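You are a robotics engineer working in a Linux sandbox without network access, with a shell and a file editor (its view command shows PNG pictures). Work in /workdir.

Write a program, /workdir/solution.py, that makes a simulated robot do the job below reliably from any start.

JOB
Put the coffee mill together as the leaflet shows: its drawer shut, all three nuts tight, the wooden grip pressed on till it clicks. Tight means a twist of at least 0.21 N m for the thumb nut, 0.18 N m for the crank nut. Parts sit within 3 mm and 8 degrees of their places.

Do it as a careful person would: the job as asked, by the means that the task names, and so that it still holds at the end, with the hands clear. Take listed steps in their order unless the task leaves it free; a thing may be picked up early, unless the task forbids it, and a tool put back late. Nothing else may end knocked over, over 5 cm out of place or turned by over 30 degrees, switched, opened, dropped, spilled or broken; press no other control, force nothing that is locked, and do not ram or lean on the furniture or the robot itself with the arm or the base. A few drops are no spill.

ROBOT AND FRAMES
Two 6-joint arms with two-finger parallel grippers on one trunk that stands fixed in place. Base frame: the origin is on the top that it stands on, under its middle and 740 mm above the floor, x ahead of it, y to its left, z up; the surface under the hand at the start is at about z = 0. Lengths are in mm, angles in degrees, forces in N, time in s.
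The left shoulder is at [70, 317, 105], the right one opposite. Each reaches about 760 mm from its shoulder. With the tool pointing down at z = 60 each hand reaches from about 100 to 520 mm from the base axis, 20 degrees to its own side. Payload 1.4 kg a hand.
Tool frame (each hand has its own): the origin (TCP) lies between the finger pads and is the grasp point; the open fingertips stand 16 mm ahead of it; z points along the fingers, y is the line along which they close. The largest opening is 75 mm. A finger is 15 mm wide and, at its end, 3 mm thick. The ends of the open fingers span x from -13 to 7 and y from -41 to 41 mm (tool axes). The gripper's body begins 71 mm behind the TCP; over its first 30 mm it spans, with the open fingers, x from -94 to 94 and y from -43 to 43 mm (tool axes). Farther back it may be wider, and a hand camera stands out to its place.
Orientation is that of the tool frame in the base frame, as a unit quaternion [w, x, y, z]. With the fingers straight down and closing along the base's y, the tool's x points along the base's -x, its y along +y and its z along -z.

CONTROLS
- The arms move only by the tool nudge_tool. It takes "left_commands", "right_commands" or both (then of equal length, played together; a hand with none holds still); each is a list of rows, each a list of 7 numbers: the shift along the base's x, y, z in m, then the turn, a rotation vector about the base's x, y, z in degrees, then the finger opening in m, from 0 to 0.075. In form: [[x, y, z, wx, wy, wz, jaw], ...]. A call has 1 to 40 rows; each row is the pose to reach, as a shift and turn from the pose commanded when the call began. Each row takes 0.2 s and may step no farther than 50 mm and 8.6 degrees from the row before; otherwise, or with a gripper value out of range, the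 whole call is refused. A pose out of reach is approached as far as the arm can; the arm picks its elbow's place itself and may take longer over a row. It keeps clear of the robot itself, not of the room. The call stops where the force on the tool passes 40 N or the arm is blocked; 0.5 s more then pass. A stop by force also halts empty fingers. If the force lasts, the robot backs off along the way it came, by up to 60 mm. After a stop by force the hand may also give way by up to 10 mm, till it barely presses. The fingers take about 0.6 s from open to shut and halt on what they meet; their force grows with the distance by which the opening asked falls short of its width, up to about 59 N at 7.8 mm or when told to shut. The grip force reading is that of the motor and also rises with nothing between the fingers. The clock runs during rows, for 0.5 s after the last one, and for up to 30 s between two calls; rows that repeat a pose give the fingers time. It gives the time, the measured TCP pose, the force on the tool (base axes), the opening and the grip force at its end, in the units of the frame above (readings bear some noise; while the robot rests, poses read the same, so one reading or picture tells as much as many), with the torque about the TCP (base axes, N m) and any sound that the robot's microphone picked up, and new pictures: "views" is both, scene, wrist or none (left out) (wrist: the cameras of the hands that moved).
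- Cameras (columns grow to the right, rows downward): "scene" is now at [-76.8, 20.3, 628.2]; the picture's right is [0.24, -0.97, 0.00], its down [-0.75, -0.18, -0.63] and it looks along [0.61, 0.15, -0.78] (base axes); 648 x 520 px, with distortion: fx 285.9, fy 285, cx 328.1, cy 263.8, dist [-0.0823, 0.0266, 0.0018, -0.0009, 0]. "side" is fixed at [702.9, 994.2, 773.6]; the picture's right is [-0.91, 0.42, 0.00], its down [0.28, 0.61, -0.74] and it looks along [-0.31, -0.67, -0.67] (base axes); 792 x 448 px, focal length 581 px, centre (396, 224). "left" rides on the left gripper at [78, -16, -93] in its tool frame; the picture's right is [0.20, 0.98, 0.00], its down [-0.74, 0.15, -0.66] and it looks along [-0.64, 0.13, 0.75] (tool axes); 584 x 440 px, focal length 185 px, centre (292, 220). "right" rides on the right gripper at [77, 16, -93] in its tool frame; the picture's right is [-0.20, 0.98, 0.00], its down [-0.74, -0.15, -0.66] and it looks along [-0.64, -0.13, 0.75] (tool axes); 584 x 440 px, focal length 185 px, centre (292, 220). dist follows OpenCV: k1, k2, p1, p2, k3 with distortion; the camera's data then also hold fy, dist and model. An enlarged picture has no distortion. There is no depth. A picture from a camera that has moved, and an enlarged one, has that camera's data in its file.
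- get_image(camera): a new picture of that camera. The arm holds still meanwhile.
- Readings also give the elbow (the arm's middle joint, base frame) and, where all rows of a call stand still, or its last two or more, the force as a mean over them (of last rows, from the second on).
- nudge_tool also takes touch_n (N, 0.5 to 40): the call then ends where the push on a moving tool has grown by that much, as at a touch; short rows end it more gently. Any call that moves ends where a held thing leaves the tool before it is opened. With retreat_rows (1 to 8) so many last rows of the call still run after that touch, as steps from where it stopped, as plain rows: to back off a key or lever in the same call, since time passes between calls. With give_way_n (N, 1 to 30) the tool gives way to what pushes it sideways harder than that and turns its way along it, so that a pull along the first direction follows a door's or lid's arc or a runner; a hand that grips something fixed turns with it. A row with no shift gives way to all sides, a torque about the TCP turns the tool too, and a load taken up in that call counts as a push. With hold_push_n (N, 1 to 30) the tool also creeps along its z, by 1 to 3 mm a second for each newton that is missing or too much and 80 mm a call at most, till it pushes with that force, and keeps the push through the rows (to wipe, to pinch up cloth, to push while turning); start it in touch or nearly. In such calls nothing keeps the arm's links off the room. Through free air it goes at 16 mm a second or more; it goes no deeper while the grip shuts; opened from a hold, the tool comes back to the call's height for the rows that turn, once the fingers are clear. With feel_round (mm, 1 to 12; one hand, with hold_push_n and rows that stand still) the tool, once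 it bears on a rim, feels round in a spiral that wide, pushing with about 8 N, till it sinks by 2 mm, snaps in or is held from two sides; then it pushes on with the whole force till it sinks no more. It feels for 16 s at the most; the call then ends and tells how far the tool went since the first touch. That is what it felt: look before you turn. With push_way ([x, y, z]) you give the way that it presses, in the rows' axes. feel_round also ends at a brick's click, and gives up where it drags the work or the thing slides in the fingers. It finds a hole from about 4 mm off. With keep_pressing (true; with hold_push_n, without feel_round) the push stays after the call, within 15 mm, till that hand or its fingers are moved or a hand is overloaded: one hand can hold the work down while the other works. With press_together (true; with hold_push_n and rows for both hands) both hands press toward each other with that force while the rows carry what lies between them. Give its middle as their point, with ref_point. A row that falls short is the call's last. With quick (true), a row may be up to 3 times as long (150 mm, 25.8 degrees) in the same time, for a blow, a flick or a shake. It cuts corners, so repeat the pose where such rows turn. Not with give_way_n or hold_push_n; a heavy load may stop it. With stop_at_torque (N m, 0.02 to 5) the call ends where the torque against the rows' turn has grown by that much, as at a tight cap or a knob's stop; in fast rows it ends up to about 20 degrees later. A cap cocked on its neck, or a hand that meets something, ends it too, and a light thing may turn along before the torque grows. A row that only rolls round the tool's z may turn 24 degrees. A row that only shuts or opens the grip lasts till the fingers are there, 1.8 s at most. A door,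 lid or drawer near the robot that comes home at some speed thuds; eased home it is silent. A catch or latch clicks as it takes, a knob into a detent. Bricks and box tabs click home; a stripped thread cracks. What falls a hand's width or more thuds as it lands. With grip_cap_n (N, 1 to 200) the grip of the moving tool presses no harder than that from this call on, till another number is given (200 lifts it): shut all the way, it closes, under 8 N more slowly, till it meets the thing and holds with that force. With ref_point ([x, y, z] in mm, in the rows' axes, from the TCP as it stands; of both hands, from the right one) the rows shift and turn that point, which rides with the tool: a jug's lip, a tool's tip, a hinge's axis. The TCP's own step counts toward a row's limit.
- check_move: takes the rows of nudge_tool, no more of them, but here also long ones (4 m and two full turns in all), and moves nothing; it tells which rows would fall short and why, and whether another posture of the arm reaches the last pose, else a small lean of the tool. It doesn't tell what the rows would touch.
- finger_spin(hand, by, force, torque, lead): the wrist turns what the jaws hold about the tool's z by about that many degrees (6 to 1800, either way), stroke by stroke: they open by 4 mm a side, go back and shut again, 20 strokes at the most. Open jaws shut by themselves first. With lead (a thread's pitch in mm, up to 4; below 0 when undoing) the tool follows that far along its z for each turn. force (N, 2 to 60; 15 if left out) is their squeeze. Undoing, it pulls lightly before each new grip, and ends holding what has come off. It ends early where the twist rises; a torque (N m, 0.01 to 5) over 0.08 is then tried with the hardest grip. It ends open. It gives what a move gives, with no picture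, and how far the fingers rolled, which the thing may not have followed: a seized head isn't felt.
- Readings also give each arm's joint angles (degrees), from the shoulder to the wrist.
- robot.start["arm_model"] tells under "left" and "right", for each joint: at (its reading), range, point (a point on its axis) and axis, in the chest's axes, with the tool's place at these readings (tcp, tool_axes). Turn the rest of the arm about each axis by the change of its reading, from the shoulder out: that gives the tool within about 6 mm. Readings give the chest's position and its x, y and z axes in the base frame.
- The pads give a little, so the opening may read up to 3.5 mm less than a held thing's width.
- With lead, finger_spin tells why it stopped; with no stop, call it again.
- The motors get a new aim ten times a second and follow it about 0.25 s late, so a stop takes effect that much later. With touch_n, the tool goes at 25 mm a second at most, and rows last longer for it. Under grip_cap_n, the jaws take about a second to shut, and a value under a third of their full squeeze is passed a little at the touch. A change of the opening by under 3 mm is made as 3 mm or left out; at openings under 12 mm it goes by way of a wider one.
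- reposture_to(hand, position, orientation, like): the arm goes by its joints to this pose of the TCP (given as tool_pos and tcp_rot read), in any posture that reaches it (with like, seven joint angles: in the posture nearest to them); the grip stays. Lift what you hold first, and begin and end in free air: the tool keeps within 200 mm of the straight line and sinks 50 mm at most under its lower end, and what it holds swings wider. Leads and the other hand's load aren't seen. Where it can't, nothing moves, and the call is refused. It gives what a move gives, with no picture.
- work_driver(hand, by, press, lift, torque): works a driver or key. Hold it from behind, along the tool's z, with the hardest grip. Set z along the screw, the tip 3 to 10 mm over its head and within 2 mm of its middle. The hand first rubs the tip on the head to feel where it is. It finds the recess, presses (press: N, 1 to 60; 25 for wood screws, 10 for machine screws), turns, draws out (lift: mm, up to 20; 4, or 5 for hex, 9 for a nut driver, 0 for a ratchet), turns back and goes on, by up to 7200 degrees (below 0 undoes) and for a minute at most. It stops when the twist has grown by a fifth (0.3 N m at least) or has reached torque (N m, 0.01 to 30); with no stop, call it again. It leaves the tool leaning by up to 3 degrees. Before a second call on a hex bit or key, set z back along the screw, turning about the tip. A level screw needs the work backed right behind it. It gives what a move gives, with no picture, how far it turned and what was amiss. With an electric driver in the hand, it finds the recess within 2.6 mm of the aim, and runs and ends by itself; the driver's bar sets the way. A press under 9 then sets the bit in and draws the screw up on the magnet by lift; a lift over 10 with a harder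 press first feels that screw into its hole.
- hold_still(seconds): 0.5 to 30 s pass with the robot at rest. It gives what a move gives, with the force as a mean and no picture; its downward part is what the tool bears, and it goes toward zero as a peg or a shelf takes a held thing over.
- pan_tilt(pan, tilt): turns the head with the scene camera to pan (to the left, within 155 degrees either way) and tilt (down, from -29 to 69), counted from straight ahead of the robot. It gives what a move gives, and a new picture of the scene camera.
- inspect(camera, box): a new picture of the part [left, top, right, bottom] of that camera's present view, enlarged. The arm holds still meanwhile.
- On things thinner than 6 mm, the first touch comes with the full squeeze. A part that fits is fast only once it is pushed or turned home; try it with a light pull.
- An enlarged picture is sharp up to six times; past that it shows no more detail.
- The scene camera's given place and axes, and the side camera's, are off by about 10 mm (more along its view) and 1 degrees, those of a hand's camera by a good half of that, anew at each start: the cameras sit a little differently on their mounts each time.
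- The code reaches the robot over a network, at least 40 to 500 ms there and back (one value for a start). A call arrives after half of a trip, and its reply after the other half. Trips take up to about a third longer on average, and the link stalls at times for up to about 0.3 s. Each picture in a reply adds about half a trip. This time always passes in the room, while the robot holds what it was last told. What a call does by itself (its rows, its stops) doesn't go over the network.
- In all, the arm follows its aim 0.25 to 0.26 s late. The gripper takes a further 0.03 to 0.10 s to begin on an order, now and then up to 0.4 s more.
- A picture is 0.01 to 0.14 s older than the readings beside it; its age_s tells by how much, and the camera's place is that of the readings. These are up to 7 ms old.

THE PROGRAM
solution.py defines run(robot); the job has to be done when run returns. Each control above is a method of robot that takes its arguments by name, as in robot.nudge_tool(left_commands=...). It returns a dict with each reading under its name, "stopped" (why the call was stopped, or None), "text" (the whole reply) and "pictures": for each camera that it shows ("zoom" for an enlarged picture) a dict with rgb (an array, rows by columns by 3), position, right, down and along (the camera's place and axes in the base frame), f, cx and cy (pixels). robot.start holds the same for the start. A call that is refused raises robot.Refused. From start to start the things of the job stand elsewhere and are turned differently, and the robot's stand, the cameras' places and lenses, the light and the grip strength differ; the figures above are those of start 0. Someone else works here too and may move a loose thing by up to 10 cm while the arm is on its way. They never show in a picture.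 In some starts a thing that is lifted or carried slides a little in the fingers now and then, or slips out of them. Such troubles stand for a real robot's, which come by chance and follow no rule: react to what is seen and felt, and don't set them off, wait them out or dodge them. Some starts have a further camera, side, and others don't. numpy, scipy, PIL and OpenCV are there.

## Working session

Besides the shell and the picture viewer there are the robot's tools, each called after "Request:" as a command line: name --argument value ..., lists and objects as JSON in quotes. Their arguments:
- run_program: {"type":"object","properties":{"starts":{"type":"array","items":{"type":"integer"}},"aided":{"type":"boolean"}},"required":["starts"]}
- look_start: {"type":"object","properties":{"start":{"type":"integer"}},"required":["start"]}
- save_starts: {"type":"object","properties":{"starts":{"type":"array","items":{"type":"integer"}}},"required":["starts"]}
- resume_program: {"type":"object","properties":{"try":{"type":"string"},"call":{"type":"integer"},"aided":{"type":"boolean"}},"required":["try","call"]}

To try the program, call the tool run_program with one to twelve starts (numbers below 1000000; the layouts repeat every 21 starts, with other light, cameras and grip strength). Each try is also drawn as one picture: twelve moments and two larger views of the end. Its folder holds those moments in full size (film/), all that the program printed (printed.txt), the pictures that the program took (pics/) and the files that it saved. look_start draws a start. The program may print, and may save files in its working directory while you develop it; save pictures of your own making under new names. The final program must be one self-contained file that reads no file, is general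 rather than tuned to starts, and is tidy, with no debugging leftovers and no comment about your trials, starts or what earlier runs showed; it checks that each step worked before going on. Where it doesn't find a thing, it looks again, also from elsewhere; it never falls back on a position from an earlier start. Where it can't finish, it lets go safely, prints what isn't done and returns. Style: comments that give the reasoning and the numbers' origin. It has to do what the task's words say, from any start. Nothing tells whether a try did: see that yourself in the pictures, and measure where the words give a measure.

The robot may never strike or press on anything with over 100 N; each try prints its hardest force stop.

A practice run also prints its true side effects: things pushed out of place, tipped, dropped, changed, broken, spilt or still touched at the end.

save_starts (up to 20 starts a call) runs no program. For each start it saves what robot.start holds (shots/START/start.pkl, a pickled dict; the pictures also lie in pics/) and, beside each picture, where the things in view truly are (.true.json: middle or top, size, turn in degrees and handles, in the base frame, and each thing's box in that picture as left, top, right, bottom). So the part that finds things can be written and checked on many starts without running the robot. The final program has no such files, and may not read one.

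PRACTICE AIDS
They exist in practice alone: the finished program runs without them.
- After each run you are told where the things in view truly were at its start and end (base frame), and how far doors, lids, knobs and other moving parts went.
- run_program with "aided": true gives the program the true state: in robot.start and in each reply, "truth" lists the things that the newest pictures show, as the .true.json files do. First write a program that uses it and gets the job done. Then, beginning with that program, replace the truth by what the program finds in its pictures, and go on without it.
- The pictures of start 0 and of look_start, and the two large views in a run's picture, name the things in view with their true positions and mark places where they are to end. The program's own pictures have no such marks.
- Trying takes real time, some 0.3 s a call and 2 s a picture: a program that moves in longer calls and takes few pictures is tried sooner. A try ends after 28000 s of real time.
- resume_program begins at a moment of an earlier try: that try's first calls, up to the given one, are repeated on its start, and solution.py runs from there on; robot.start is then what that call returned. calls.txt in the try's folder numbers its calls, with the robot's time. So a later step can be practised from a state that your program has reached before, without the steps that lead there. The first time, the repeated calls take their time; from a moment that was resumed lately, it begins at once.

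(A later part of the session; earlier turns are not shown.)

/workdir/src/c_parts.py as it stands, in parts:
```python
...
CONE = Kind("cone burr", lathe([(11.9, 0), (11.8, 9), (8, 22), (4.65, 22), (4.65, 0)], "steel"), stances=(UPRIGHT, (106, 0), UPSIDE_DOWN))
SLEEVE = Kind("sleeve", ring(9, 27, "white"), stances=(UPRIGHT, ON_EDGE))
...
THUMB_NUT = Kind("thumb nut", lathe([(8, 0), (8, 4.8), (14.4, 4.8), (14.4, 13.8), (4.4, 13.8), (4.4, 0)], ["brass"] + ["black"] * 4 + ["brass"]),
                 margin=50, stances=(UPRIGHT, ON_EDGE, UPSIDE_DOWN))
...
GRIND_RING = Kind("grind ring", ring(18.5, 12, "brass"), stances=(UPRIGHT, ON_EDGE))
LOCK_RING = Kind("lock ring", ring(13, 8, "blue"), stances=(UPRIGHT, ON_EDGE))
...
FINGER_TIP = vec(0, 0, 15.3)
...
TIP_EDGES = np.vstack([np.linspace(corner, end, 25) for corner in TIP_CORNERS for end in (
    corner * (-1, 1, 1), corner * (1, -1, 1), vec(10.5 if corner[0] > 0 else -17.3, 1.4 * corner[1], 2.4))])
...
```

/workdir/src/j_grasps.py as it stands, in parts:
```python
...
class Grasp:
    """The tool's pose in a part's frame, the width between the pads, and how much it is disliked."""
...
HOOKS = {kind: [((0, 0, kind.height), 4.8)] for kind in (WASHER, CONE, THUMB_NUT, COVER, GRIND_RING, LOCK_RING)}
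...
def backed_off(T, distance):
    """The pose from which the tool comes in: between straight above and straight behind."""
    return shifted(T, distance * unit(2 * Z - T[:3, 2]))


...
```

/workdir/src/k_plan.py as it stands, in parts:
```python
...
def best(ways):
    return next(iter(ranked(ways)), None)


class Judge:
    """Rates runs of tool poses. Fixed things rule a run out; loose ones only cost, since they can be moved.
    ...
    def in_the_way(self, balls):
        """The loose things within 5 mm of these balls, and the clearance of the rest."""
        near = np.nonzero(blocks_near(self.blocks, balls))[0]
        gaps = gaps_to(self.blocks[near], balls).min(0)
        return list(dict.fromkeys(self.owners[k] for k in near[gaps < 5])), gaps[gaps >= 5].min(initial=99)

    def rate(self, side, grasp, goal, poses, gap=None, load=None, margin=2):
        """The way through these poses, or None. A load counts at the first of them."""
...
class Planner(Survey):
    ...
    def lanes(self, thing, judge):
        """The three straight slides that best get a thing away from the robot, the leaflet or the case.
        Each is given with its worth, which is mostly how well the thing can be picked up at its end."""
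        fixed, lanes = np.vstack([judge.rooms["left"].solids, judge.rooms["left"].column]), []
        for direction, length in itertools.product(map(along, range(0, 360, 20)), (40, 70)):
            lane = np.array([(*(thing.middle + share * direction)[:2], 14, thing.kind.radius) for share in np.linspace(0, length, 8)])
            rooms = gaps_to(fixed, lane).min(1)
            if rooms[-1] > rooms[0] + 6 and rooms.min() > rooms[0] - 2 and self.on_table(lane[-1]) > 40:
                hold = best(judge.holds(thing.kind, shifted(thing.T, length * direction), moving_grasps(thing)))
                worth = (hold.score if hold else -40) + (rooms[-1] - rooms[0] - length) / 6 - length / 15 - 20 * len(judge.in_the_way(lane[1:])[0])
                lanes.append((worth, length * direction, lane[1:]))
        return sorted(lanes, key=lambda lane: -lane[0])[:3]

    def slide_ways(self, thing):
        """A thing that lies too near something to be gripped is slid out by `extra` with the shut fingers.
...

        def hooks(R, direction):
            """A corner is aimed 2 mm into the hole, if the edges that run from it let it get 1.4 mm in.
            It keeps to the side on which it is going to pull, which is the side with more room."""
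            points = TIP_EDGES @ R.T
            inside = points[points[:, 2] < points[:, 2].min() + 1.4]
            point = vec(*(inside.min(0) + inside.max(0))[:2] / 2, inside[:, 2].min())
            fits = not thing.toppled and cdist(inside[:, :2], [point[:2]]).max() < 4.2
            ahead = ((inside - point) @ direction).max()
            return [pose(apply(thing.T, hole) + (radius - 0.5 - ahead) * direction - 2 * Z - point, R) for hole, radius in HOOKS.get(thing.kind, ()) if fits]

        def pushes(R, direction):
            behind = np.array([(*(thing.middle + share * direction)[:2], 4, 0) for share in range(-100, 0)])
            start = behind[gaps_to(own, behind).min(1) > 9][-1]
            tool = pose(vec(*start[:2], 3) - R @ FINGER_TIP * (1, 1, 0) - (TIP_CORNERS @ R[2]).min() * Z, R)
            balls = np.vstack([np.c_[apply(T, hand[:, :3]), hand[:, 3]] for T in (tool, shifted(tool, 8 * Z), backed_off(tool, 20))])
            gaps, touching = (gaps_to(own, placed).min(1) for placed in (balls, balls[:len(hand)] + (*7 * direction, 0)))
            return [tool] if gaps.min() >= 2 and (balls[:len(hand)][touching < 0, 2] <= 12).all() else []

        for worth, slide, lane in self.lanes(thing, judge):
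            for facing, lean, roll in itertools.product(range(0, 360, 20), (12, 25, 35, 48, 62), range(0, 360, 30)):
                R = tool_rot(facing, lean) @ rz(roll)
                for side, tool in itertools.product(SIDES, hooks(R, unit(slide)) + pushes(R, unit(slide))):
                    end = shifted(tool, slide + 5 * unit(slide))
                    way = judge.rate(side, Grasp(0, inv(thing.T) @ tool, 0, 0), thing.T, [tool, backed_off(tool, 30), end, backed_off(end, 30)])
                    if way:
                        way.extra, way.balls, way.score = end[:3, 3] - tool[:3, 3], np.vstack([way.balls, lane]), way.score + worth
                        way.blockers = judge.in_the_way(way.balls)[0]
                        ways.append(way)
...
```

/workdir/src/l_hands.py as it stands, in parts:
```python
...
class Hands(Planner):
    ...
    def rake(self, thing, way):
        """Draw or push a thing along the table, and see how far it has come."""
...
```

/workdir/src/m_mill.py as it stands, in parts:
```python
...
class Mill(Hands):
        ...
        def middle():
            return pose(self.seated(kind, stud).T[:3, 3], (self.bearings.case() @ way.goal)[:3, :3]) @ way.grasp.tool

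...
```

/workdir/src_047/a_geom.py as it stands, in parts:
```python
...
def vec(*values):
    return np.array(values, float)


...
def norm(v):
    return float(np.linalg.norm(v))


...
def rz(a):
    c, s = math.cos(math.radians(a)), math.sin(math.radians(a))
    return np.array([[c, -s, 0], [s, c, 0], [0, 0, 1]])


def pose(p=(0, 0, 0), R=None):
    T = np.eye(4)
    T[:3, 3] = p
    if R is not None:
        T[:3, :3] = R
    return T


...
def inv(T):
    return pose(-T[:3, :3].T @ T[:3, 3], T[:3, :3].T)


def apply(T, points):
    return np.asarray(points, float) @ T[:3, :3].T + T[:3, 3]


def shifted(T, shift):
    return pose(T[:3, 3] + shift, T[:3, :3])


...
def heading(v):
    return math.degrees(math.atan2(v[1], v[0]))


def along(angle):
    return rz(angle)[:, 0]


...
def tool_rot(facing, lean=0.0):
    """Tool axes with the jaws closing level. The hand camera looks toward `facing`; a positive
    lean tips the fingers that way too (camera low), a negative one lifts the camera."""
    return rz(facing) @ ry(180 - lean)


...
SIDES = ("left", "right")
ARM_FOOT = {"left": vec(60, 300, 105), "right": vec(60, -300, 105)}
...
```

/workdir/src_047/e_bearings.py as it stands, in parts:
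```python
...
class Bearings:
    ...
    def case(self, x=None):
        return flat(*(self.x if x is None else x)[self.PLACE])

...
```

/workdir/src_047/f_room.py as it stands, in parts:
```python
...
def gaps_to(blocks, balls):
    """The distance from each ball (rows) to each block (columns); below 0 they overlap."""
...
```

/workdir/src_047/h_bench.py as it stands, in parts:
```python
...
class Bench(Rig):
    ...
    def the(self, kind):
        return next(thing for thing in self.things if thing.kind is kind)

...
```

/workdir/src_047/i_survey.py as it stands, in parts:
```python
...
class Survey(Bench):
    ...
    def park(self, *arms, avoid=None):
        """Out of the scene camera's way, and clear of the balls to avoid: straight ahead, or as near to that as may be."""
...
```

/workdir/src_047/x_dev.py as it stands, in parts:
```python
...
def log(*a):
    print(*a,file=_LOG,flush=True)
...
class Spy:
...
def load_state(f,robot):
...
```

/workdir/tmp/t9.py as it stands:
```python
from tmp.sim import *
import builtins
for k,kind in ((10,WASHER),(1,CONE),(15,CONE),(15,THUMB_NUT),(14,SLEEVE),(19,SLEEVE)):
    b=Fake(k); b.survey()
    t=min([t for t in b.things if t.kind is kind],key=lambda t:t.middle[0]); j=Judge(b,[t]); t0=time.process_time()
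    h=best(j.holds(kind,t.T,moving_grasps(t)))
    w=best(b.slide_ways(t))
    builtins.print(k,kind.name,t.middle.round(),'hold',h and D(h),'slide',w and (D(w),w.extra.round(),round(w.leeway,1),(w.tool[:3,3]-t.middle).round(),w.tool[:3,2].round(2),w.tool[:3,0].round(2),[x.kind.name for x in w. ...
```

Request:
resume_program --try "046_start178" --call 154 --aided true

```text
start 178: the program ran to its end; ended at 272 s after 42 calls; force stops 0; side effects: none; picture: runs/050_start178/film.png
truly, at the start (base frame, mm): mill case middle [331.0, 238.0, 55.0], turned -151.0 degrees; grounds drawer middle [452.0, 366.0, 22.0], turned -120.0 degrees; outer burr middle [374.0, 457.0, 11.0], turned -118.0 degrees; steel spindle middle [327.0, 37.0, 81.0], turned -131.0 degrees; thrust washer middle [34.0, 183.0, 4.0], turned 69.0 degrees; cone burr middle [249.0, 115.0, 11.0], turned 30.0 degrees; spindle sleeve middle [194.0, 55.0, 14.0], turned 26.0 degrees; red hopper middle [567.0, 468.0, 29.0], turned -128.0 degrees; hopper cover middle [630.0, 394.0, 8.0], turned -103.0 degrees; notched grind ring middle [289.0, -111.0, 6.0], turned -103.0 degrees; lock ring middle [238.0, -34.0, 4.0], turned -98.0 degrees; crank arm middle [458.0, 521.0, 14.0], turned 48.0 degrees; thumb nut middle [214.0, 158.0, 8.0], turned -53.0 degrees; thumb nut middle [100.0, -46.0, 8.0], turned 7.0 degrees; crank nut middle [132.0, 24.0, 10.0], turned 110.0 degrees; wooden crank grip middle [216.0, 318.0, 13.0], turned -49.0 degrees
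truly, at the end (base frame, mm): mill case middle [331.0, 238.0, 55.0], turned -151.0 degrees; grounds drawer middle [324.0, 251.0, 36.0], turned -151.0 degrees; outer burr middle [335.0, 232.0, 92.0], turned -151.0 degrees; steel spindle middle [335.0, 231.0, 136.0], turned -63.0 degrees; thrust washer middle [334.0, 231.0, 89.0], turned 85.0 degrees; cone burr middle [249.0, 115.0, 11.0], turned 30.0 degrees; spindle sleeve middle [194.0, 55.0, 14.0], turned 26.0 degrees; red hopper middle [567.0, 468.0, 29.0], turned -128.0 degrees; hopper cover middle [630.0, 394.0, 8.0], turned -103.0 degrees; notched grind ring middle [289.0, -111.0, 6.0], turned -103.0 degrees; lock ring middle [238.0, -34.0, 4.0], turned -98.0 degrees; crank arm middle [458.0, 521.0, 14.0], turned 48.0 degrees; thumb nut middle [214.0, 158.0, 8.0], turned -53.0 degrees; thumb nut middle [100.0, -46.0, 8.0], turned 7.0 degrees; crank nut middle [132.0, 24.0, 10.0], turned 110.0 degrees; wooden crank grip middle [214.0, 317.0, 13.0], turned -117.0 degrees
```

```bash
cd /workdir && cut -c1-220 runs/050_start178/log.txt | head -70
```

```text
STEP 7 put the thrust washer on #154 0s cpu 0 real 5
      sight_loose v76 #156 crank arm scene => fit(0.73 n252 s0.8 [ 1.2  0.9 -1.  -0.1  0.1 -0. ]) 
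  > rake #156 0s cpu 9 thrust washer way(left lean 35 w0 score 9 extra  blk [])
      sight_loose v77 #162 thrust washer left => fit(0.64 n416 s2.2 [-1.5 -2.1  1.9 -0.1 -0.  -0.3]) 
      sight_loose v78 #168 thrust washer left => fit(0.69 n326 s2.8 [  1.3 -19.5   1.9  -0.1  -0.1  -0.8]) 
  > take_thing #168 234s cpu 9 thrust washer way(left lean 28 w19 score 10 extra  blk [])
      sight_loose v79 #172 thrust washer left => fit(0.70 n428 s2.2 [-3.5 -0.3  1.7 -0.2 -0.1 -4. ]) 
      sight_held v80 #177 left => fit(0.54 n254 s1.0 [ 0.1  0.3  0.1 -1.3 -1.4  0.1]) 
      sight_held v81 #179 left => fit(0.59 n333 s0.3 [-0.1 -0.  -0.   0.  -0.  -0. ]) 
      sight_case v82 #180 left 0.5 => fit(0.73 n225 s2.4 [-0.7 -1.1 -0.1  0.   0.1 -0.3]) 
  > feel_in #180 251s cpu 11 left
        sink #182 True [ -0.2   0.4 209.3] -> [  0.1   2.3 202.7] short -0.3 F [2.0, -0.2, 1.9]
        sink #183 True [  0.1   2.3 202.7] -> [ -0.1   1.3 199.1] short 0.1 F [3.0, -1.1, 2.2]
        sink #184 True [ -0.1   1.3 199.1] -> [  0.1   0.9 190.7] short 0.7 F [2.1, -1.3, 1.9]
        sink #185 True [  0.1   0.9 190.7] -> [ -0.2   0.8 185.5] short -0.5 F [1.3, -1.4, 1.7]
        sink #186 True [ -0.2   0.8 185.5] -> [ -0.   2. 140.] short 0.1 F [1.5, 0.2, 0.1]
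      sight_seated v83 #189 thrust washer left 1.0 1.0 2.0 1.0 1.0 2.0 => fit(0.66 n179 s1.1 [-0.9 -0.8 -0.4 -0.   0.6 -0. ]) TRUE [ 0.8 -0.4 85. ] yaw -124 tilt 0
   state 8 call 190
ALL DONE #190 266s
END spindle TRUE [-0.1  0.1 65. ] yaw 88 tilt 0
END drawer TRUE [ -0.2 -56.3  14. ] yaw -0 tilt 0
END outer burr TRUE [-0.6 -0.8 81. ] yaw -0 tilt 0
END thrust washer TRUE [ 0.8 -0.4 85. ] yaw -124 tilt 0
FINISHED #196 272s rss 146 cpu 11 real 103
```

```bash
cd /workdir && cat > tmp/x4.py <<'E'


def run(robot):
    b=load_state('/workdir/runs/046_start178/state_7.pkl',Spy(robot)); b.park()
    for kind,r,depth in ((LOCK_RING,8,1.2),(GRIND_RING,11,1.2),(CONE,0,2),(THUMB_NUT,0,2),(SLEEVE,0,2)):
        t=b.the(kind); judge=Judge(b,[t]); ways=[]
        for side,a in itertools.product(SIDES,range(0,360,30)):
            d=along(a); R=tool_rot(heading(t.middle-ARM_FOOT[side]),30)@rz(45)
            pts=TIP_EDGES@R.T; p=pts[pts[:,2].argmin()]
            tool=pose(vec(*t.middle[:2],kind.height-depth)+r*d-p,R)
            lane=np.array([(*(t.middle+s*d)[:2],14,kind.radius) for s in (15,30,45)])
            w=judge.rate(side,Grasp(0,inv(t.T)@tool,0,0),t.T,[tool,backed_off(tool,30),shifted(tool,35*d)])
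            if w and not w.blockers and not judge.in_the_way(lane)[0]: w.extra=35*d; ways.append(w)
        w=best(ways); before=t.middle.copy()
        try: b.rake(t,w)
        except Trouble as e: log('T',e)
        log(kind.name,'asked',w.extra.round(),'moved',(t.middle-before).round(1),'toppled',t.toppled)
E
./mk tmp/x4.py
```

```text
(no output)
```

Request:
resume_program --try "046_start178" --call 154 --aided true

```text
start 178: the program ran to its end; ended at 301 s after 52 calls; force stops 0; side effects: none; picture: runs/051_start178/film.png
truly, at the start (base frame, mm): mill case middle [331.0, 238.0, 55.0], turned -151.0 degrees; grounds drawer middle [452.0, 366.0, 22.0], turned -120.0 degrees; outer burr middle [374.0, 457.0, 11.0], turned -118.0 degrees; steel spindle middle [327.0, 37.0, 81.0], turned -131.0 degrees; thrust washer middle [34.0, 183.0, 4.0], turned 69.0 degrees; cone burr middle [249.0, 115.0, 11.0], turned 30.0 degrees; spindle sleeve middle [194.0, 55.0, 14.0], turned 26.0 degrees; red hopper middle [567.0, 468.0, 29.0], turned -128.0 degrees; hopper cover middle [630.0, 394.0, 8.0], turned -103.0 degrees; notched grind ring middle [289.0, -111.0, 6.0], turned -103.0 degrees; lock ring middle [238.0, -34.0, 4.0], turned -98.0 degrees; crank arm middle [458.0, 521.0, 14.0], turned 48.0 degrees; thumb nut middle [214.0, 158.0, 8.0], turned -53.0 degrees; thumb nut middle [100.0, -46.0, 8.0], turned 7.0 degrees; crank nut middle [132.0, 24.0, 10.0], turned 110.0 degrees; wooden crank grip middle [216.0, 318.0, 13.0], turned -49.0 degrees
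truly, at the end (base frame, mm): mill case middle [331.0, 238.0, 55.0], turned -151.0 degrees; outer burr middle [335.0, 232.0, 92.0], turned -151.0 degrees; steel spindle middle [335.0, 231.0, 136.0], turned -63.0 degrees; thrust washer middle [34.0, 183.0, 4.0], turned 69.0 degrees; cone burr middle [250.0, 117.0, 11.0], turned 29.0 degrees; spindle sleeve middle [212.0, 56.0, 9.0], turned 82.0 degrees; red hopper middle [567.0, 468.0, 29.0], turned -128.0 degrees; hopper cover middle [630.0, 394.0, 8.0], turned -103.0 degrees; notched grind ring middle [290.0, -113.0, 6.0], turned -103.0 degrees; lock ring middle [264.0, -44.0, 4.0], turned -98.0 degrees; crank arm middle [458.0, 521.0, 14.0], turned 48.0 degrees; thumb nut middle [214.0, 158.0, 8.0], turned -53.0 degrees; thumb nut middle [101.0, -48.0, 8.0], turned 21.0 degrees; crank nut middle [132.0, 24.0, 10.0], turned 110.0 degrees; wooden crank grip middle [214.0, 317.0, 13.0], turned -117.0 degrees; spindle block middle [327.0, 40.0, 13.0], turned -131.0 degrees
```

```bash
cd /workdir && cut -c1-220 runs/051_start178/log.txt | head -70
```

```text
  > rake #155 214s cpu 1 lock ring way(right lean 30 w0 score 19 extra  blk [])
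      sight_loose v75 #157 lock ring right => fit(0.81 n564 s2.4 [-1.5  0.8 -2.8 -0.2  0.1  2.1]) 
      sight_loose v76 #164 lock ring right => fit(0.88 n352 s3.1 [11.2 -2.7 -3.2 -0.2  0.1 -1.8]) 
lock ring asked [ 30. -18.   0.] moved [ 22.1 -12.    0. ] toppled False
  > rake #164 228s cpu 1 grind ring way(right lean 30 w0 score 19 extra  blk [])
      sight_loose v77 #166 grind ring right => fit(0.56 n353 s2.6 [-1.4 -1.7 -3.1 -0.1  0.2 -1.9]) 
      sight_loose v78 #174 grind ring right => fit(0.61 n464 s3.9 [-8.5 13.6 -4.2 -0.2  0.3 -4. ]) 
grind ring asked [ 18. -30.   0.] moved [-4.4 -4.8  0. ] toppled False
  > rake #174 243s cpu 2 cone burr way(left lean 30 w0 score 19 extra  blk [])
      sight_loose v79 #177 cone burr left => fit(0.74 n512 s2.2 [-0.8 -0.4  0.8 -0.5 -0.2 -2.3]) 
      sight_loose v80 #185 cone burr left => fit(0.72 n320 s2.4 [  0.4 -14.    1.8  -0.   -0.    1.5]) 
cone burr asked [ 0. 35.  0.] moved [0.5 0.6 0. ] toppled False
  > rake #185 262s cpu 2 thumb nut way(right lean 30 w0 score 19 extra  blk [])
      sight_loose v81 #188 thumb nut right => fit(0.63 n274 s0.9 [-1.6  0.7  1.   0.1  0.  -0.2]) 
      sight_loose v82 #196 thumb nut right => fit(0.59 n269 s1.7 [-15.3  -3.3   0.7   0.   -0.   -1.2]) 
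thumb nut asked [35.  0.  0.] moved [ 0.9 -2.1  0. ] toppled False
  > rake #196 282s cpu 3 sleeve way(left lean 30 w0 score 19 extra  blk [])
      sight_loose v83 #199 sleeve left => fit(0.88 n506 s3.0 [-1.8 -1.3  1.9 -0.5  0.1  1. ]) 
      sight_loose v84 #206 sleeve left => None 
  > forget #206 301s cpu 4 sleeve
T the sleeve was lost from sight
sleeve asked [35.  0.  0.] moved [15.7 -1.3  0. ] toppled False
```

```bash
cd /workdir && grep -n "" runs/051_start178/replies.txt | sed -n 1,3p | cut -c1-600; python3 - <<'E'
import re
t=open('/workdir/runs/051_start178/replies.txt').read()
print(len(t)); print(t[:300])
E
sed -n 1,60p src/x_dev.py | cut -c1-220
```

```text
1:#155 214.1 [3] nudge_tool [10] ["left joints allow a turn about the tool's z of: [140.0, -130.0]"] ('left', [248.9, 271.0, 269.6], [-1.4, -2.0, 1.7], 15.8, 0.1, [10.2, -38.8, 0.0, 103.6, 69.8, 92.7, 3.6])
2:#156 217.2 [7] nudge_tool [12] ["right joints allow a turn about the tool's z of: [80.0, -170.0]"] ('right', [239.7, -40.2, 61.2], [1.0, -0.9, 1.5], 0.0, 42.1, [46.8, -8.2, 0.0, 131.7, 25.3, 83.2, 38.3])
3:#157 217.2 [8] inspect ['right', 4] [] None
9060
#155 214.1 [3] nudge_tool [10] ["left joints allow a turn about the tool's z of: [140.0, -130.0]"] ('left', [248.9, 271.0, 269.6], [-1.4, -2.0, 1.7], 15.8, 0.1, [10.2, -38.8, 0.0, 103.6, 69.8, 92.7, 3.6])
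#156 217.2 [7] nudge_tool [12] ["right joints allow a turn about the tool's z of: [80.0, -170.0


# ---- development only ----
import pickle, os, traceback
np.set_printoptions(precision=1,suppress=True,linewidth=220)
_LOG=open('log.txt','a')
_CALLS=open('replies.txt','a')
def log(*a):
    print(*a,file=_LOG,flush=True)
def truth_things(t):
    t=t['things'] if isinstance(t,dict) else t
    out={}
    for x in t: out[x['name']+('2' if x['name'] in out else '')]=x
    return out
TRUTH={}; _T0=time.time()
class Spy:
    def __init__(s,robot):
        s._r=robot; s.start=robot.start; s.Refused=robot.Refused; s.n=0; s.calls=0; s.clock=0; s.truth=robot.start.get('truth'); s.last=robot.start
        if s.truth: TRUTH.update(truth_things(s.truth))
    def __getattr__(s,name):
        f=getattr(s._r,name)
        def call(**k):
            r=f(**k); s.calls+=1; s.clock=r.get('clock',s.clock)
            if 'left_tool_pos' in r: s.last=r
            if r.get('truth'): s.truth=r['truth']; TRUTH.update(truth_things(s.truth))
            extra=[l for l in r['text'].split('\n') if not l.startswith(('left_','right_','chest','clock','head pan','truth'))] if name not in('inspect','get_image') else []
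            side='left' if 'left_commands' in k else 'right' if 'right_commands' in k else None
            print('#%d %.1f [%.0f] %s'%(s.calls,s.clock,time.time()-_T0,name),[len(v) if isinstance(v,list) else v for v in k.values()],[l[:400] for l in extra],
                  side and name!='check_move' and (side,r[side+'_tool_pos'],r[side+'_force'],r[side+'_finger_gap'],r[side+'_grasp_force'],r[side+'_joint angles']),file=_CALLS,flush=True)
            if r.get('stopped') or name!='check_move' and any(w in r['text'] for w in ('sound','heard','click','thud','crack','reach')): log('   !! #%d %.0fs %s'%(s.calls,s.clock,name),r.get('stopped'),[e[:200] for e in 
            return r
        return call
_look=Rig.look
def _look2(self,name,points=None,around=0.0):
    v=_look(self,name,points,around); s=self.robot; v.n=s.n
    d=dict(f=v.f,cx=v.centre[0]+.5,cy=v.centre[1]+.5,camera=v.camera,name=name,given=v.given,x=self.bearings.x.copy(),P=self.bearings.P.astype(np.float32),mounts=self.bearings.mounts,truth=s.truth,call=s.calls,
           q={k:a.q for k,a in self.arms.items()},gap={k:a.gap for k,a in self.arms.items()},T={k:a.T for k,a in self.arms.items()},
           things=[(t.kind.name,t.T) for t in getattr(self,'things',[])],
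           png=cv2.imencode('.jpg',v.rgb[...,::-1],[cv2.IMWRITE_JPEG_QUALITY,97])[1])
    pickle.dump(d,open('v%03d.pkl'%s.n,'wb')); s.n+=1
    return v
Rig.look=_look2
NAMES={'mill case':(CASE,(0,8)),'grounds drawer':(DRAWER,(0,-33.5)),'outer burr':(BURR,(0,0)),'steel spindle':(SPINDLE,(0,0)),'thrust washer':(WASHER,(0,0)),'cone burr':(CONE,(0,0)),'spindle sleeve':(SLEEVE,(0,0)),'red h
def true_pose(n,t=None):
    t=t or TRUTH[n]; k,off=NAMES[n]
    return flat(*t['centre'][:2],t['yaw'],t['foot_top_z'][0])@pose((*off,0))
def truth_of(b,thing):
    """the true pose of a thing in the true case's frame, from the newest picture"""
    c=[(norm(vec(*x['centre'])-thing.middle),x) for x in b.robot.truth or [] if x['name'] in NAMES and NAMES[x['name']][0] is thing.kind]
    if not c or 'mill case' not in TRUTH: return ''
    x=min(c,key=lambda c:c[0])[1]; T=inv(true_pose('mill case'))@true_pose(x['name'],x)
    return 'TRUE %s yaw %.0f tilt %s'%(T[:3,3],yaw_of(T),x['tilt'])
def _d(x):
    if isinstance(x,Thing): return x.kind.name
    if isinstance(x,Kind): return x.name
    if isinstance(x,Arm): return x.side
    if isinstance(x,Way): return 'way(%s lean %.0f w%.0f score %.0f extra %s blk %s)'%(x.side,math.degrees(math.acos(np.clip(-x.grasp.tool[2,2],-1,1))),x.grasp.width,x.score,x.extra if np.isscalar(x.extra) else '',[t.kin
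    if isinstance(x,Fit): return 'fit(%.2f n%d s%.1f %s)'%(x.cover,x.count,x.strain,x.step)
    if isinstance(x,np.ndarray) and x.size==3: return str(x)
    if isinstance(x,tuple): return ' '.join(map(_d,x)).strip()
```

```bash
cd /workdir && grep nudge runs/051_start178/replies.txt | sed -E 's/\["(left|right) joints[^]]*\][^]]*\]//' | cut -c1-130 | sed -n 2,45p
```

```text
#156 217.2 [7] nudge_tool [12]  ('right', [239.7, -40.2, 61.2], [1.0, -0.9, 1.5], 0.0, 42.1, [46.8, -8.2, 0.0, 131.7, 25.3, 83.2, 
#158 219.8 [11] nudge_tool [7]  ('right', [245.0, -37.2, 35.7], [0.1, -0.6, 1.3], 0.0, 42.3, [46.2, -4.4, 0.0, 134.9, 18.3, 82.7, 
#159 220.9 [12] nudge_tool [2]  ('right', [244.2, -36.4, 34.6], [0.1, -0.6, 1.3], 0.0, 42.5, [46.5, -4.2, 0.0, 134.9, 18.0, 82.7, 
#160 222.0 [13] nudge_tool [2]  ('right', [243.6, -35.6, 35.1], [0.1, -1.1, -0.8], 0.0, 42.5, [46.6, -4.3, 0.0, 134.9, 18.1, 82.8,
#161 223.9 [16] nudge_tool [6]  ('right', [244.0, -33.5, 29.7], [1.3, 1.0, 3.5], 0.0, 42.5, [46.8, -3.6, 0.0, 135.9, 15.8, 82.8, 3
#162 226.5 [20] nudge_tool [10]  ('right', [274.3, -51.1, 28.7], [-1.6, 0.4, -0.9], 0.0, 42.0, [39.9, -1.2, 0.0, 133.6, 16.6, 79.6
#163 228.2 [22] nudge_tool [5]  ('right', [271.7, -56.7, 56.7], [0.5, 0.5, -1.9], 0.0, 42.6, [39.5, -5.1, 0.0, 130.1, 24.5, 79.5, 
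#165 230.6 [25] nudge_tool [6]  ('right', [291.7, -121.3, 64.9], [1.7, 1.7, -0.7], 0.0, 41.8, [28.2, -14.1, 0.0, 135.6, 27.0, 82.3
#167 233.3 [28] nudge_tool [7]  ('right', [292.8, -123.1, 38.8], [-0.1, 0.8, 2.3], 0.0, 42.1, [27.4, -11.1, 0.0, 139.4, 21.0, 81.8
#168 234.4 [29] nudge_tool [2]  ('right', [292.9, -122.4, 38.7], [2.6, 1.2, 1.6], 0.0, 42.3, [27.7, -11.1, 0.0, 139.7, 20.5, 82.0,
#169 235.4 [30] nudge_tool [2]  ('right', [293.1, -122.0, 39.0], [-0.8, -0.7, -0.9], 0.0, 42.3, [27.7, -11.1, 0.0, 139.6, 20.5, 82
#170 236.5 [31] nudge_tool [2]  ('right', [293.3, -121.7, 39.4], [0.0, -0.3, -0.1], 0.0, 42.2, [27.7, -11.1, 0.0, 139.6, 20.3, 81.
#171 238.4 [33] nudge_tool [6]  ('right', [294.7, -122.6, 32.3], [-0.4, 1.0, 2.5], 0.0, 42.6, [27.4, -10.3, 0.0, 140.8, 18.1, 81.7
#172 241.1 [36] nudge_tool [10]  ('right', [312.8, -152.7, 31.9], [-0.1, 0.2, -0.2], 0.0, 42.7, [19.1, -8.9, 0.0, 139.6, 19.1, 77.
#173 242.8 [37] nudge_tool [5]  ('right', [307.8, -155.6, 61.3], [0.8, 0.2, -1.4], 0.0, 42.1, [18.8, -13.3, 0.0, 135.7, 27.5, 77.4
#175 245.9 [41] nudge_tool [10]  ('right', [247.2, -261.0, 277.1], [-0.5, 1.8, 1.4], 0.0, 42.1, [8.7, -39.3, 0.0, 102.7, 69.4, 86.
#176 250.3 [44] nudge_tool [18]  ('left', [245.2, 120.1, 65.9], [-0.8, 0.2, 1.9], 0.0, 45.6, [54.2, -21.5, 0.0, 139.5, 31.8, 97.3,
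#178 252.6 [48] nudge_tool [6]  ('left', [246.3, 117.1, 45.1], [0.0, 0.6, 1.5], 0.0, 46.0, [54.4, -18.7, 0.0, 142.6, 26.4, 97.3, -
#179 253.7 [49] nudge_tool [2]  ('left', [246.4, 116.8, 43.9], [1.1, -2.2, 0.4], 0.0, 46.1, [54.0, -18.6, 0.0, 142.8, 26.0, 96.7, 
#180 254.8 [50] nudge_tool [2]  ('left', [246.3, 116.3, 43.9], [-0.9, 0.7, -0.8], 0.0, 46.0, [54.3, -18.6, 0.0, 142.9, 25.8, 96.9,
#181 255.8 [52] nudge_tool [2]  ('left', [247.0, 115.3, 45.1], [-0.4, 1.4, -1.1], 0.0, 46.4, [54.3, -18.5, 0.0, 142.6, 25.9, 96.9,
#182 257.7 [54] nudge_tool [6]  ('left', [247.3, 115.4, 39.0], [-0.1, 1.0, 2.9], 0.0, 46.3, [54.3, -17.8, 0.0, 143.6, 24.2, 97.0, 
#183 260.4 [57] nudge_tool [10]  ('left', [247.9, 150.6, 38.2], [1.9, -2.7, 0.2], 0.0, 45.8, [47.8, -25.4, 0.0, 148.3, 26.5, 93.8,
#184 262.1 [58] nudge_tool [5]  ('left', [243.7, 154.7, 66.3], [-0.4, -1.2, -2.1], 0.0, 46.0, [47.8, -29.0, 0.0, 143.5, 35.1, 93.8
#186 267.1 [63] nudge_tool [19]  ('left', [250.6, 269.0, 271.2], [-0.3, -1.0, 0.6], 0.0, 46.2, [10.5, -38.3, 0.0, 103.1, 69.7, 92.
#187 270.4 [68] nudge_tool [13]  ('right', [97.2, -47.3, 66.1], [0.0, -1.6, 1.5], 0.0, 42.2, [70.6, -24.1, 0.0, 141.9, 30.5, 82.2,
#189 272.6 [71] nudge_tool [6]  ('right', [95.6, -43.5, 44.9], [0.0, -0.8, 2.5], 0.0, 42.2, [71.4, -20.9, 0.0, 144.9, 25.0, 82.7, 
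#190 273.7 [72] nudge_tool [2]  ('right', [96.2, -43.1, 44.3], [-0.1, 1.6, 0.9], 0.0, 42.2, [71.2, -20.9, 0.0, 145.1, 24.5, 82.7, 
#191 274.8 [73] nudge_tool [2]  ('right', [95.7, -43.1, 44.5], [0.5, 1.3, -1.0], 0.0, 42.3, [71.7, -21.0, 0.0, 145.1, 24.5, 83.2, 
#192 275.9 [75] nudge_tool [2]  ('right', [96.9, -41.2, 45.7], [-1.1, -1.9, -0.6], 0.0, 42.6, [71.4, -20.5, 0.0, 144.5, 24.6, 82.9
#193 277.7 [76] nudge_tool [6]  ('right', [97.4, -42.3, 38.1], [-1.3, 1.1, 0.2], 0.0, 42.4, [71.3, -19.9, 0.0, 145.9, 22.7, 82.9, 
#194 280.4 [79] nudge_tool [10]  ('right', [133.4, -42.2, 37.6], [-3.2, -3.0, -1.2], 0.0, 42.8, [62.3, -16.3, 0.0, 143.7, 22.1, 78
#195 282.1 [81] nudge_tool [5]  ('right', [133.1, -47.1, 66.9], [-1.7, -0.3, -2.6], 0.0, 42.5, [61.7, -20.1, 0.0, 139.1, 30.5, 78.
#197 286.0 [87] nudge_tool [13]  ('right', [246.4, -258.0, 278.8], [0.2, 1.7, 1.0], 0.0, 42.7, [10.9, -39.2, 0.0, 102.3, 69.7, 88.
#198 289.9 [91] nudge_tool [16]  ('left', [191.6, 63.4, 71.9], [0.1, -0.5, 2.0], 0.0, 45.8, [70.0, -18.8, 0.0, 136.4, 32.3, 96.3, 
#200 292.4 [95] nudge_tool [6]  ('left', [192.5, 55.3, 50.3], [1.4, -1.2, 0.7], 0.0, 46.1, [70.9, -15.0, 0.0, 138.9, 26.1, 97.3, -
#201 293.5 [96] nudge_tool [2]  ('left', [191.0, 55.8, 50.2], [1.9, -1.5, -0.1], 0.0, 45.9, [71.1, -15.3, 0.0, 139.2, 26.1, 97.3, 
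#202 294.6 [97] nudge_tool [2]  ('left', [192.2, 56.8, 50.3], [-0.4, -1.1, 0.1], 0.0, 46.1, [70.5, -15.5, 0.0, 139.3, 26.1, 96.7, 
#203 296.5 [100] nudge_tool [6]  ('left', [192.8, 56.4, 43.3], [-0.8, -0.3, 3.3], 0.0, 46.0, [70.5, -14.8, 0.0, 140.5, 24.1, 96.7,
#204 298.9 [103] nudge_tool [9]  ('left', [225.9, 58.6, 41.9], [-0.7, 0.5, -1.2], 0.0, 45.7, [62.8, -11.5, 0.0, 138.4, 22.8, 93.2,
#205 300.6 [106] nudge_tool [5]  ('left', [225.6, 63.0, 70.6], [0.3, -1.3, 0.1], 0.0, 45.7, [62.4, -14.9, 0.0, 134.0, 30.6, 92.9, 
```

```bash
cd /workdir && cat > tmp/e1.py <<'E'
from tmp.ed import *
cut('k_plan','        def hooks(R, direction):','        def pushes(','''        def hooks(R, direction):
            """A corner has to get 1.4 mm into the hole, and its face that pulls must be steep or it rides up.
            It is aimed 2 mm deeper, for the joints' friction."""
            points = TIP_EDGES @ R.T
            lowest = points[points[:, 2].argmin()]
            inside = points[points[:, 2] < lowest[2] + 1.4] - lowest
            middle = vec(*(inside.min(0) + inside.max(0))[:2] / 2, 0)
            if thing.toppled or cdist(inside[:, :2], [middle[:2]]).max() > 4.2 or (inside @ direction).max() > 1.6:
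                return []
            aside = middle - (middle @ direction) * direction
            return [pose(apply(thing.T, hole) + (radius - 2.5) * direction - aside - 3.4 * Z - lowest, R) for hole, radius in HOOKS.get(thing.kind, ())]

''')
sub('k_plan','''The three straight slides that best get a thing away from the robot, the leaflet or the case.
        Each is given''','''The straight slides that get a thing away from the robot, the leaflet or the case, best first.
        Each is given''')
sub('k_plan','key=lambda lane: -lane[0])[:3]','key=lambda lane: -lane[0])')
sub('k_plan','''        for worth, slide, lane in self.lanes(thing, judge):
''','''        for rank, (worth, slide, lane) in enumerate(self.lanes(thing, judge)):
            if rank >= 3 and not all(way.cramped for way in ways):
                break
''')
E
PYTHONPATH=. python3 tmp/e1.py; ./py tmp/t9.py
cat > tmp/x4.py <<'E'


def run(robot):
    b=load_state('/workdir/runs/046_start178/state_7.pkl',Spy(robot)); b.park()
    for kind in (CONE,THUMB_NUT,GRIND_RING,CONE,THUMB_NUT,LOCK_RING):
        t=b.the(kind); judge=Judge(b,[t])
        def lanes(t,judge):
            out=[]
            for a in range(0,360,40):
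                lane=np.array([(*(t.middle+s*along(a))[:2],14,kind.radius) for s in (15,30,45)])
                if not judge.in_the_way(lane)[0] and gaps_to(judge.rooms['left'].solids,lane).min()>20: out.append((0,40*along(a),lane))
            return out[:2]
        b.lanes=lanes
        w=best(w for w in b.slide_ways(t) if not w.blockers and norm((apply(w.tool,FINGER_TIP)-t.middle)[:2])<9); before=t.middle.copy()
        try: b.rake(t,w)
        except Trouble as e: log('T',e)
        log(kind.name,'asked',w.extra.round(),'moved',(t.middle-before).round(1),'toppled',t.toppled,'z',w.tool[:3,2].round(2),'x',w.tool[:3,0].round(2))
E
./mk tmp/x4.py
```

```text
10 thrust washer [ 34. 183.   4.] hold None slide ('(right lean 35 sc 7 )', array([ -8., -44.,   0.]), np.float64(-0.4), array([-0., -8., 16.]), array([-0.29,  0.5 , -0.82]), array([-0.95, -0.08,  0.29]), []) cpu 21.5
1 cone burr [138. 272.  11.] hold None slide ('(right lean 35 sc 25 )', array([ 34., -29.,   0.]), np.float64(13.8), array([ 5., -6., 23.]), array([-0.1 ,  0.56, -0.82]), array([-0.78, -0.55, -0.29]), []) cpu 4.4
15 cone burr [  75. -164.   11.] hold (right lean 20 sc 10 ) slide ('(left lean 25 sc 29 )', array([ 8., 44.,  0.]), np.float64(15.1), array([ 1.,  5., 24.]), array([ 0.07, -0.42, -0.91]), array([-0.93,  0.3 , -0.21]), []) cpu 5.5
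15 thumb nut [ 137. -268.    7.] hold None slide ('(left lean 35 sc 16 )', array([34., 29.,  0.]), np.float64(13.9), array([ 6.,  4., 19.]), array([-0.29, -0.5 , -0.82]), array([-0.55,  0.79, -0.29]), []) cpu 4.3
14 sleeve [ 78. -30.  14.] hold (right lean 41 sc 13 ) slide ('(left lean 48 sc 19 )', array([ 37., -65.,   0.]), np.float64(6.9), array([-4., 26.,  2.]), array([-0.37, -0.64, -0.67]), array([-0.87,  0.5 ,  0.  ]), []) cpu 10.7
19 sleeve [ 79. -18.  14.] hold (right lean 41 sc 12 ) slide ('(left lean 48 sc 20 )', array([ 22., -39.,   0.]), np.float64(6.8), array([-4., 26.,  2.]), array([-0.37, -0.64, -0.67]), array([-0.87,  0.5 ,  0.  ]), []) cpu 12.6
```

Request:
resume_program --try "046_start178" --call 154 --aided true

```text
start 178: the program crashed; ended at 287 s after 40 calls; force stops 0; side effects: none; picture: runs/052_start178/film.png
truly, at the start (base frame, mm): mill case middle [331.0, 238.0, 55.0], turned -151.0 degrees; grounds drawer middle [452.0, 366.0, 22.0], turned -120.0 degrees; outer burr middle [374.0, 457.0, 11.0], turned -118.0 degrees; steel spindle middle [327.0, 37.0, 81.0], turned -131.0 degrees; thrust washer middle [34.0, 183.0, 4.0], turned 69.0 degrees; cone burr middle [249.0, 115.0, 11.0], turned 30.0 degrees; spindle sleeve middle [194.0, 55.0, 14.0], turned 26.0 degrees; red hopper middle [567.0, 468.0, 29.0], turned -128.0 degrees; hopper cover middle [630.0, 394.0, 8.0], turned -103.0 degrees; notched grind ring middle [289.0, -111.0, 6.0], turned -103.0 degrees; lock ring middle [238.0, -34.0, 4.0], turned -98.0 degrees; crank arm middle [458.0, 521.0, 14.0], turned 48.0 degrees; thumb nut middle [214.0, 158.0, 8.0], turned -53.0 degrees; thumb nut middle [100.0, -46.0, 8.0], turned 7.0 degrees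; crank nut middle [132.0, 24.0, 10.0], turned 110.0 degrees; wooden crank grip middle [216.0, 318.0, 13.0], turned -49.0 degrees
truly, at the end (base frame, mm): mill case middle [331.0, 238.0, 55.0], turned -151.0 degrees; grounds drawer middle [324.0, 251.0, 36.0], turned -151.0 degrees; outer burr middle [335.0, 232.0, 92.0], turned -151.0 degrees; steel spindle middle [335.0, 231.0, 136.0], turned -63.0 degrees; thrust washer middle [34.0, 183.0, 4.0], turned 69.0 degrees; cone burr middle [236.0, 105.0, 11.0], turned 146.0 degrees; spindle sleeve middle [194.0, 55.0, 14.0], turned 26.0 degrees; red hopper middle [567.0, 468.0, 29.0], turned -128.0 degrees; hopper cover middle [630.0, 394.0, 8.0], turned -103.0 degrees; notched grind ring middle [331.0, -111.0, 6.0], turned -102.0 degrees; lock ring middle [238.0, -34.0, 4.0], turned -98.0 degrees; crank arm middle [458.0, 521.0, 14.0], turned 48.0 degrees; thumb nut middle [214.0, 158.0, 8.0], turned -53.0 degrees; thumb nut middle [101.0, -47.0, 8.0], turned 17.0 degrees; crank nut middle [132.0, 24.0, 10.0], turned 110.0 degrees; wooden crank grip middle [214.0, 317.0, 13.0], turned -117.0 degrees
Traceback (most recent call last):
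  File "solution.py", line 3693, in run
    try: b.rake(t,w)
         ~~~~~~^^^^^
  File "solution.py", line 3622, in w
    log('  >',name,_at(self),'cpu %.0f'%time.process_time(),_d(a)); return f(self,*a,**k)
                                                                           ~^^^^^^^^^^^^^
  File "solution.py", line 2884, in rake
    arm = self.begin(way)
  File "solution.py", line 2762, in begin
    arm, self.under_way = self.arms[way.side], way
                                    ^^^^^^^^
AttributeError: 'NoneType' object has no attribute 'side'
```

```bash
cd /workdir && cut -c1-220 runs/052_start178/log.txt | head -70
```

```text
  > rake #155 214s cpu 3 cone burr way(left lean 25 w0 score 20 extra  blk [])
      sight_loose v75 #157 cone burr left => fit(0.77 n509 s1.9 [-0.8 -0.7  0.7 -0.4 -0.2  0.4]) 
      sight_loose v76 #164 cone burr left => fit(0.77 n388 s2.6 [-17.3  -8.1   1.3  -0.3  -0.1   0.9]) 
cone burr asked [-42. -15.   0.] moved [-37.9 -17.3   0. ] toppled False z [ 0.3 -0.3 -0.9] x [-0.7  0.6 -0.4]
  > rake #164 231s cpu 5 thumb nut way(right lean 35 w0 score 19 extra  blk [])
      sight_loose v77 #167 thumb nut right => fit(0.65 n302 s1.1 [-1.9  0.1  1.2  0.   0.  -0. ]) 
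      sight_loose v78 #174 thumb nut right => fit(0.59 n258 s2.3 [-20.9  -0.3  -0.5  -0.   -0.  -12.4]) 
thumb nut asked [45.  0.  0.] moved [-0.4 -0.9  0. ] toppled False z [-0.1  0.6 -0.8] x [-0.4 -0.8 -0.5]
  > rake #174 250s cpu 9 grind ring way(right lean 35 w0 score 20 extra  blk [])
      sight_loose v79 #176 grind ring right => fit(0.58 n344 s2.1 [-2.  -2.  -2.1 -0.3  0.2 -4.3]) 
      sight_loose v80 #184 grind ring right => fit(0.71 n387 s3.1 [18.9  1.1 -2.6 -0.3  0.2  8.7]) 
grind ring asked [45.  0.  0.] moved [35.8 -3.   0. ] toppled False z [ 0.4  0.4 -0.8] x [-0.6 -0.5 -0.6]
  > rake #184 269s cpu 11 cone burr way(right lean 25 w0 score 20 extra  blk [])
      sight_loose v81 #186 cone burr right => fit(0.83 n495 s3.3 [-0.8  4.5  2.6  0.5 -0.1  2.3]) 
      sight_loose v82 #194 cone burr right => None 
  > forget #194 287s cpu 13 cone burr
T the cone burr was lost from sight
cone burr asked [45.  0.  0.] moved [21.7  4.5  0. ] toppled False z [ 0.2  0.4 -0.9] x [-0.5 -0.8 -0.4]
  > rake #194 287s cpu 14 thumb nut None
```

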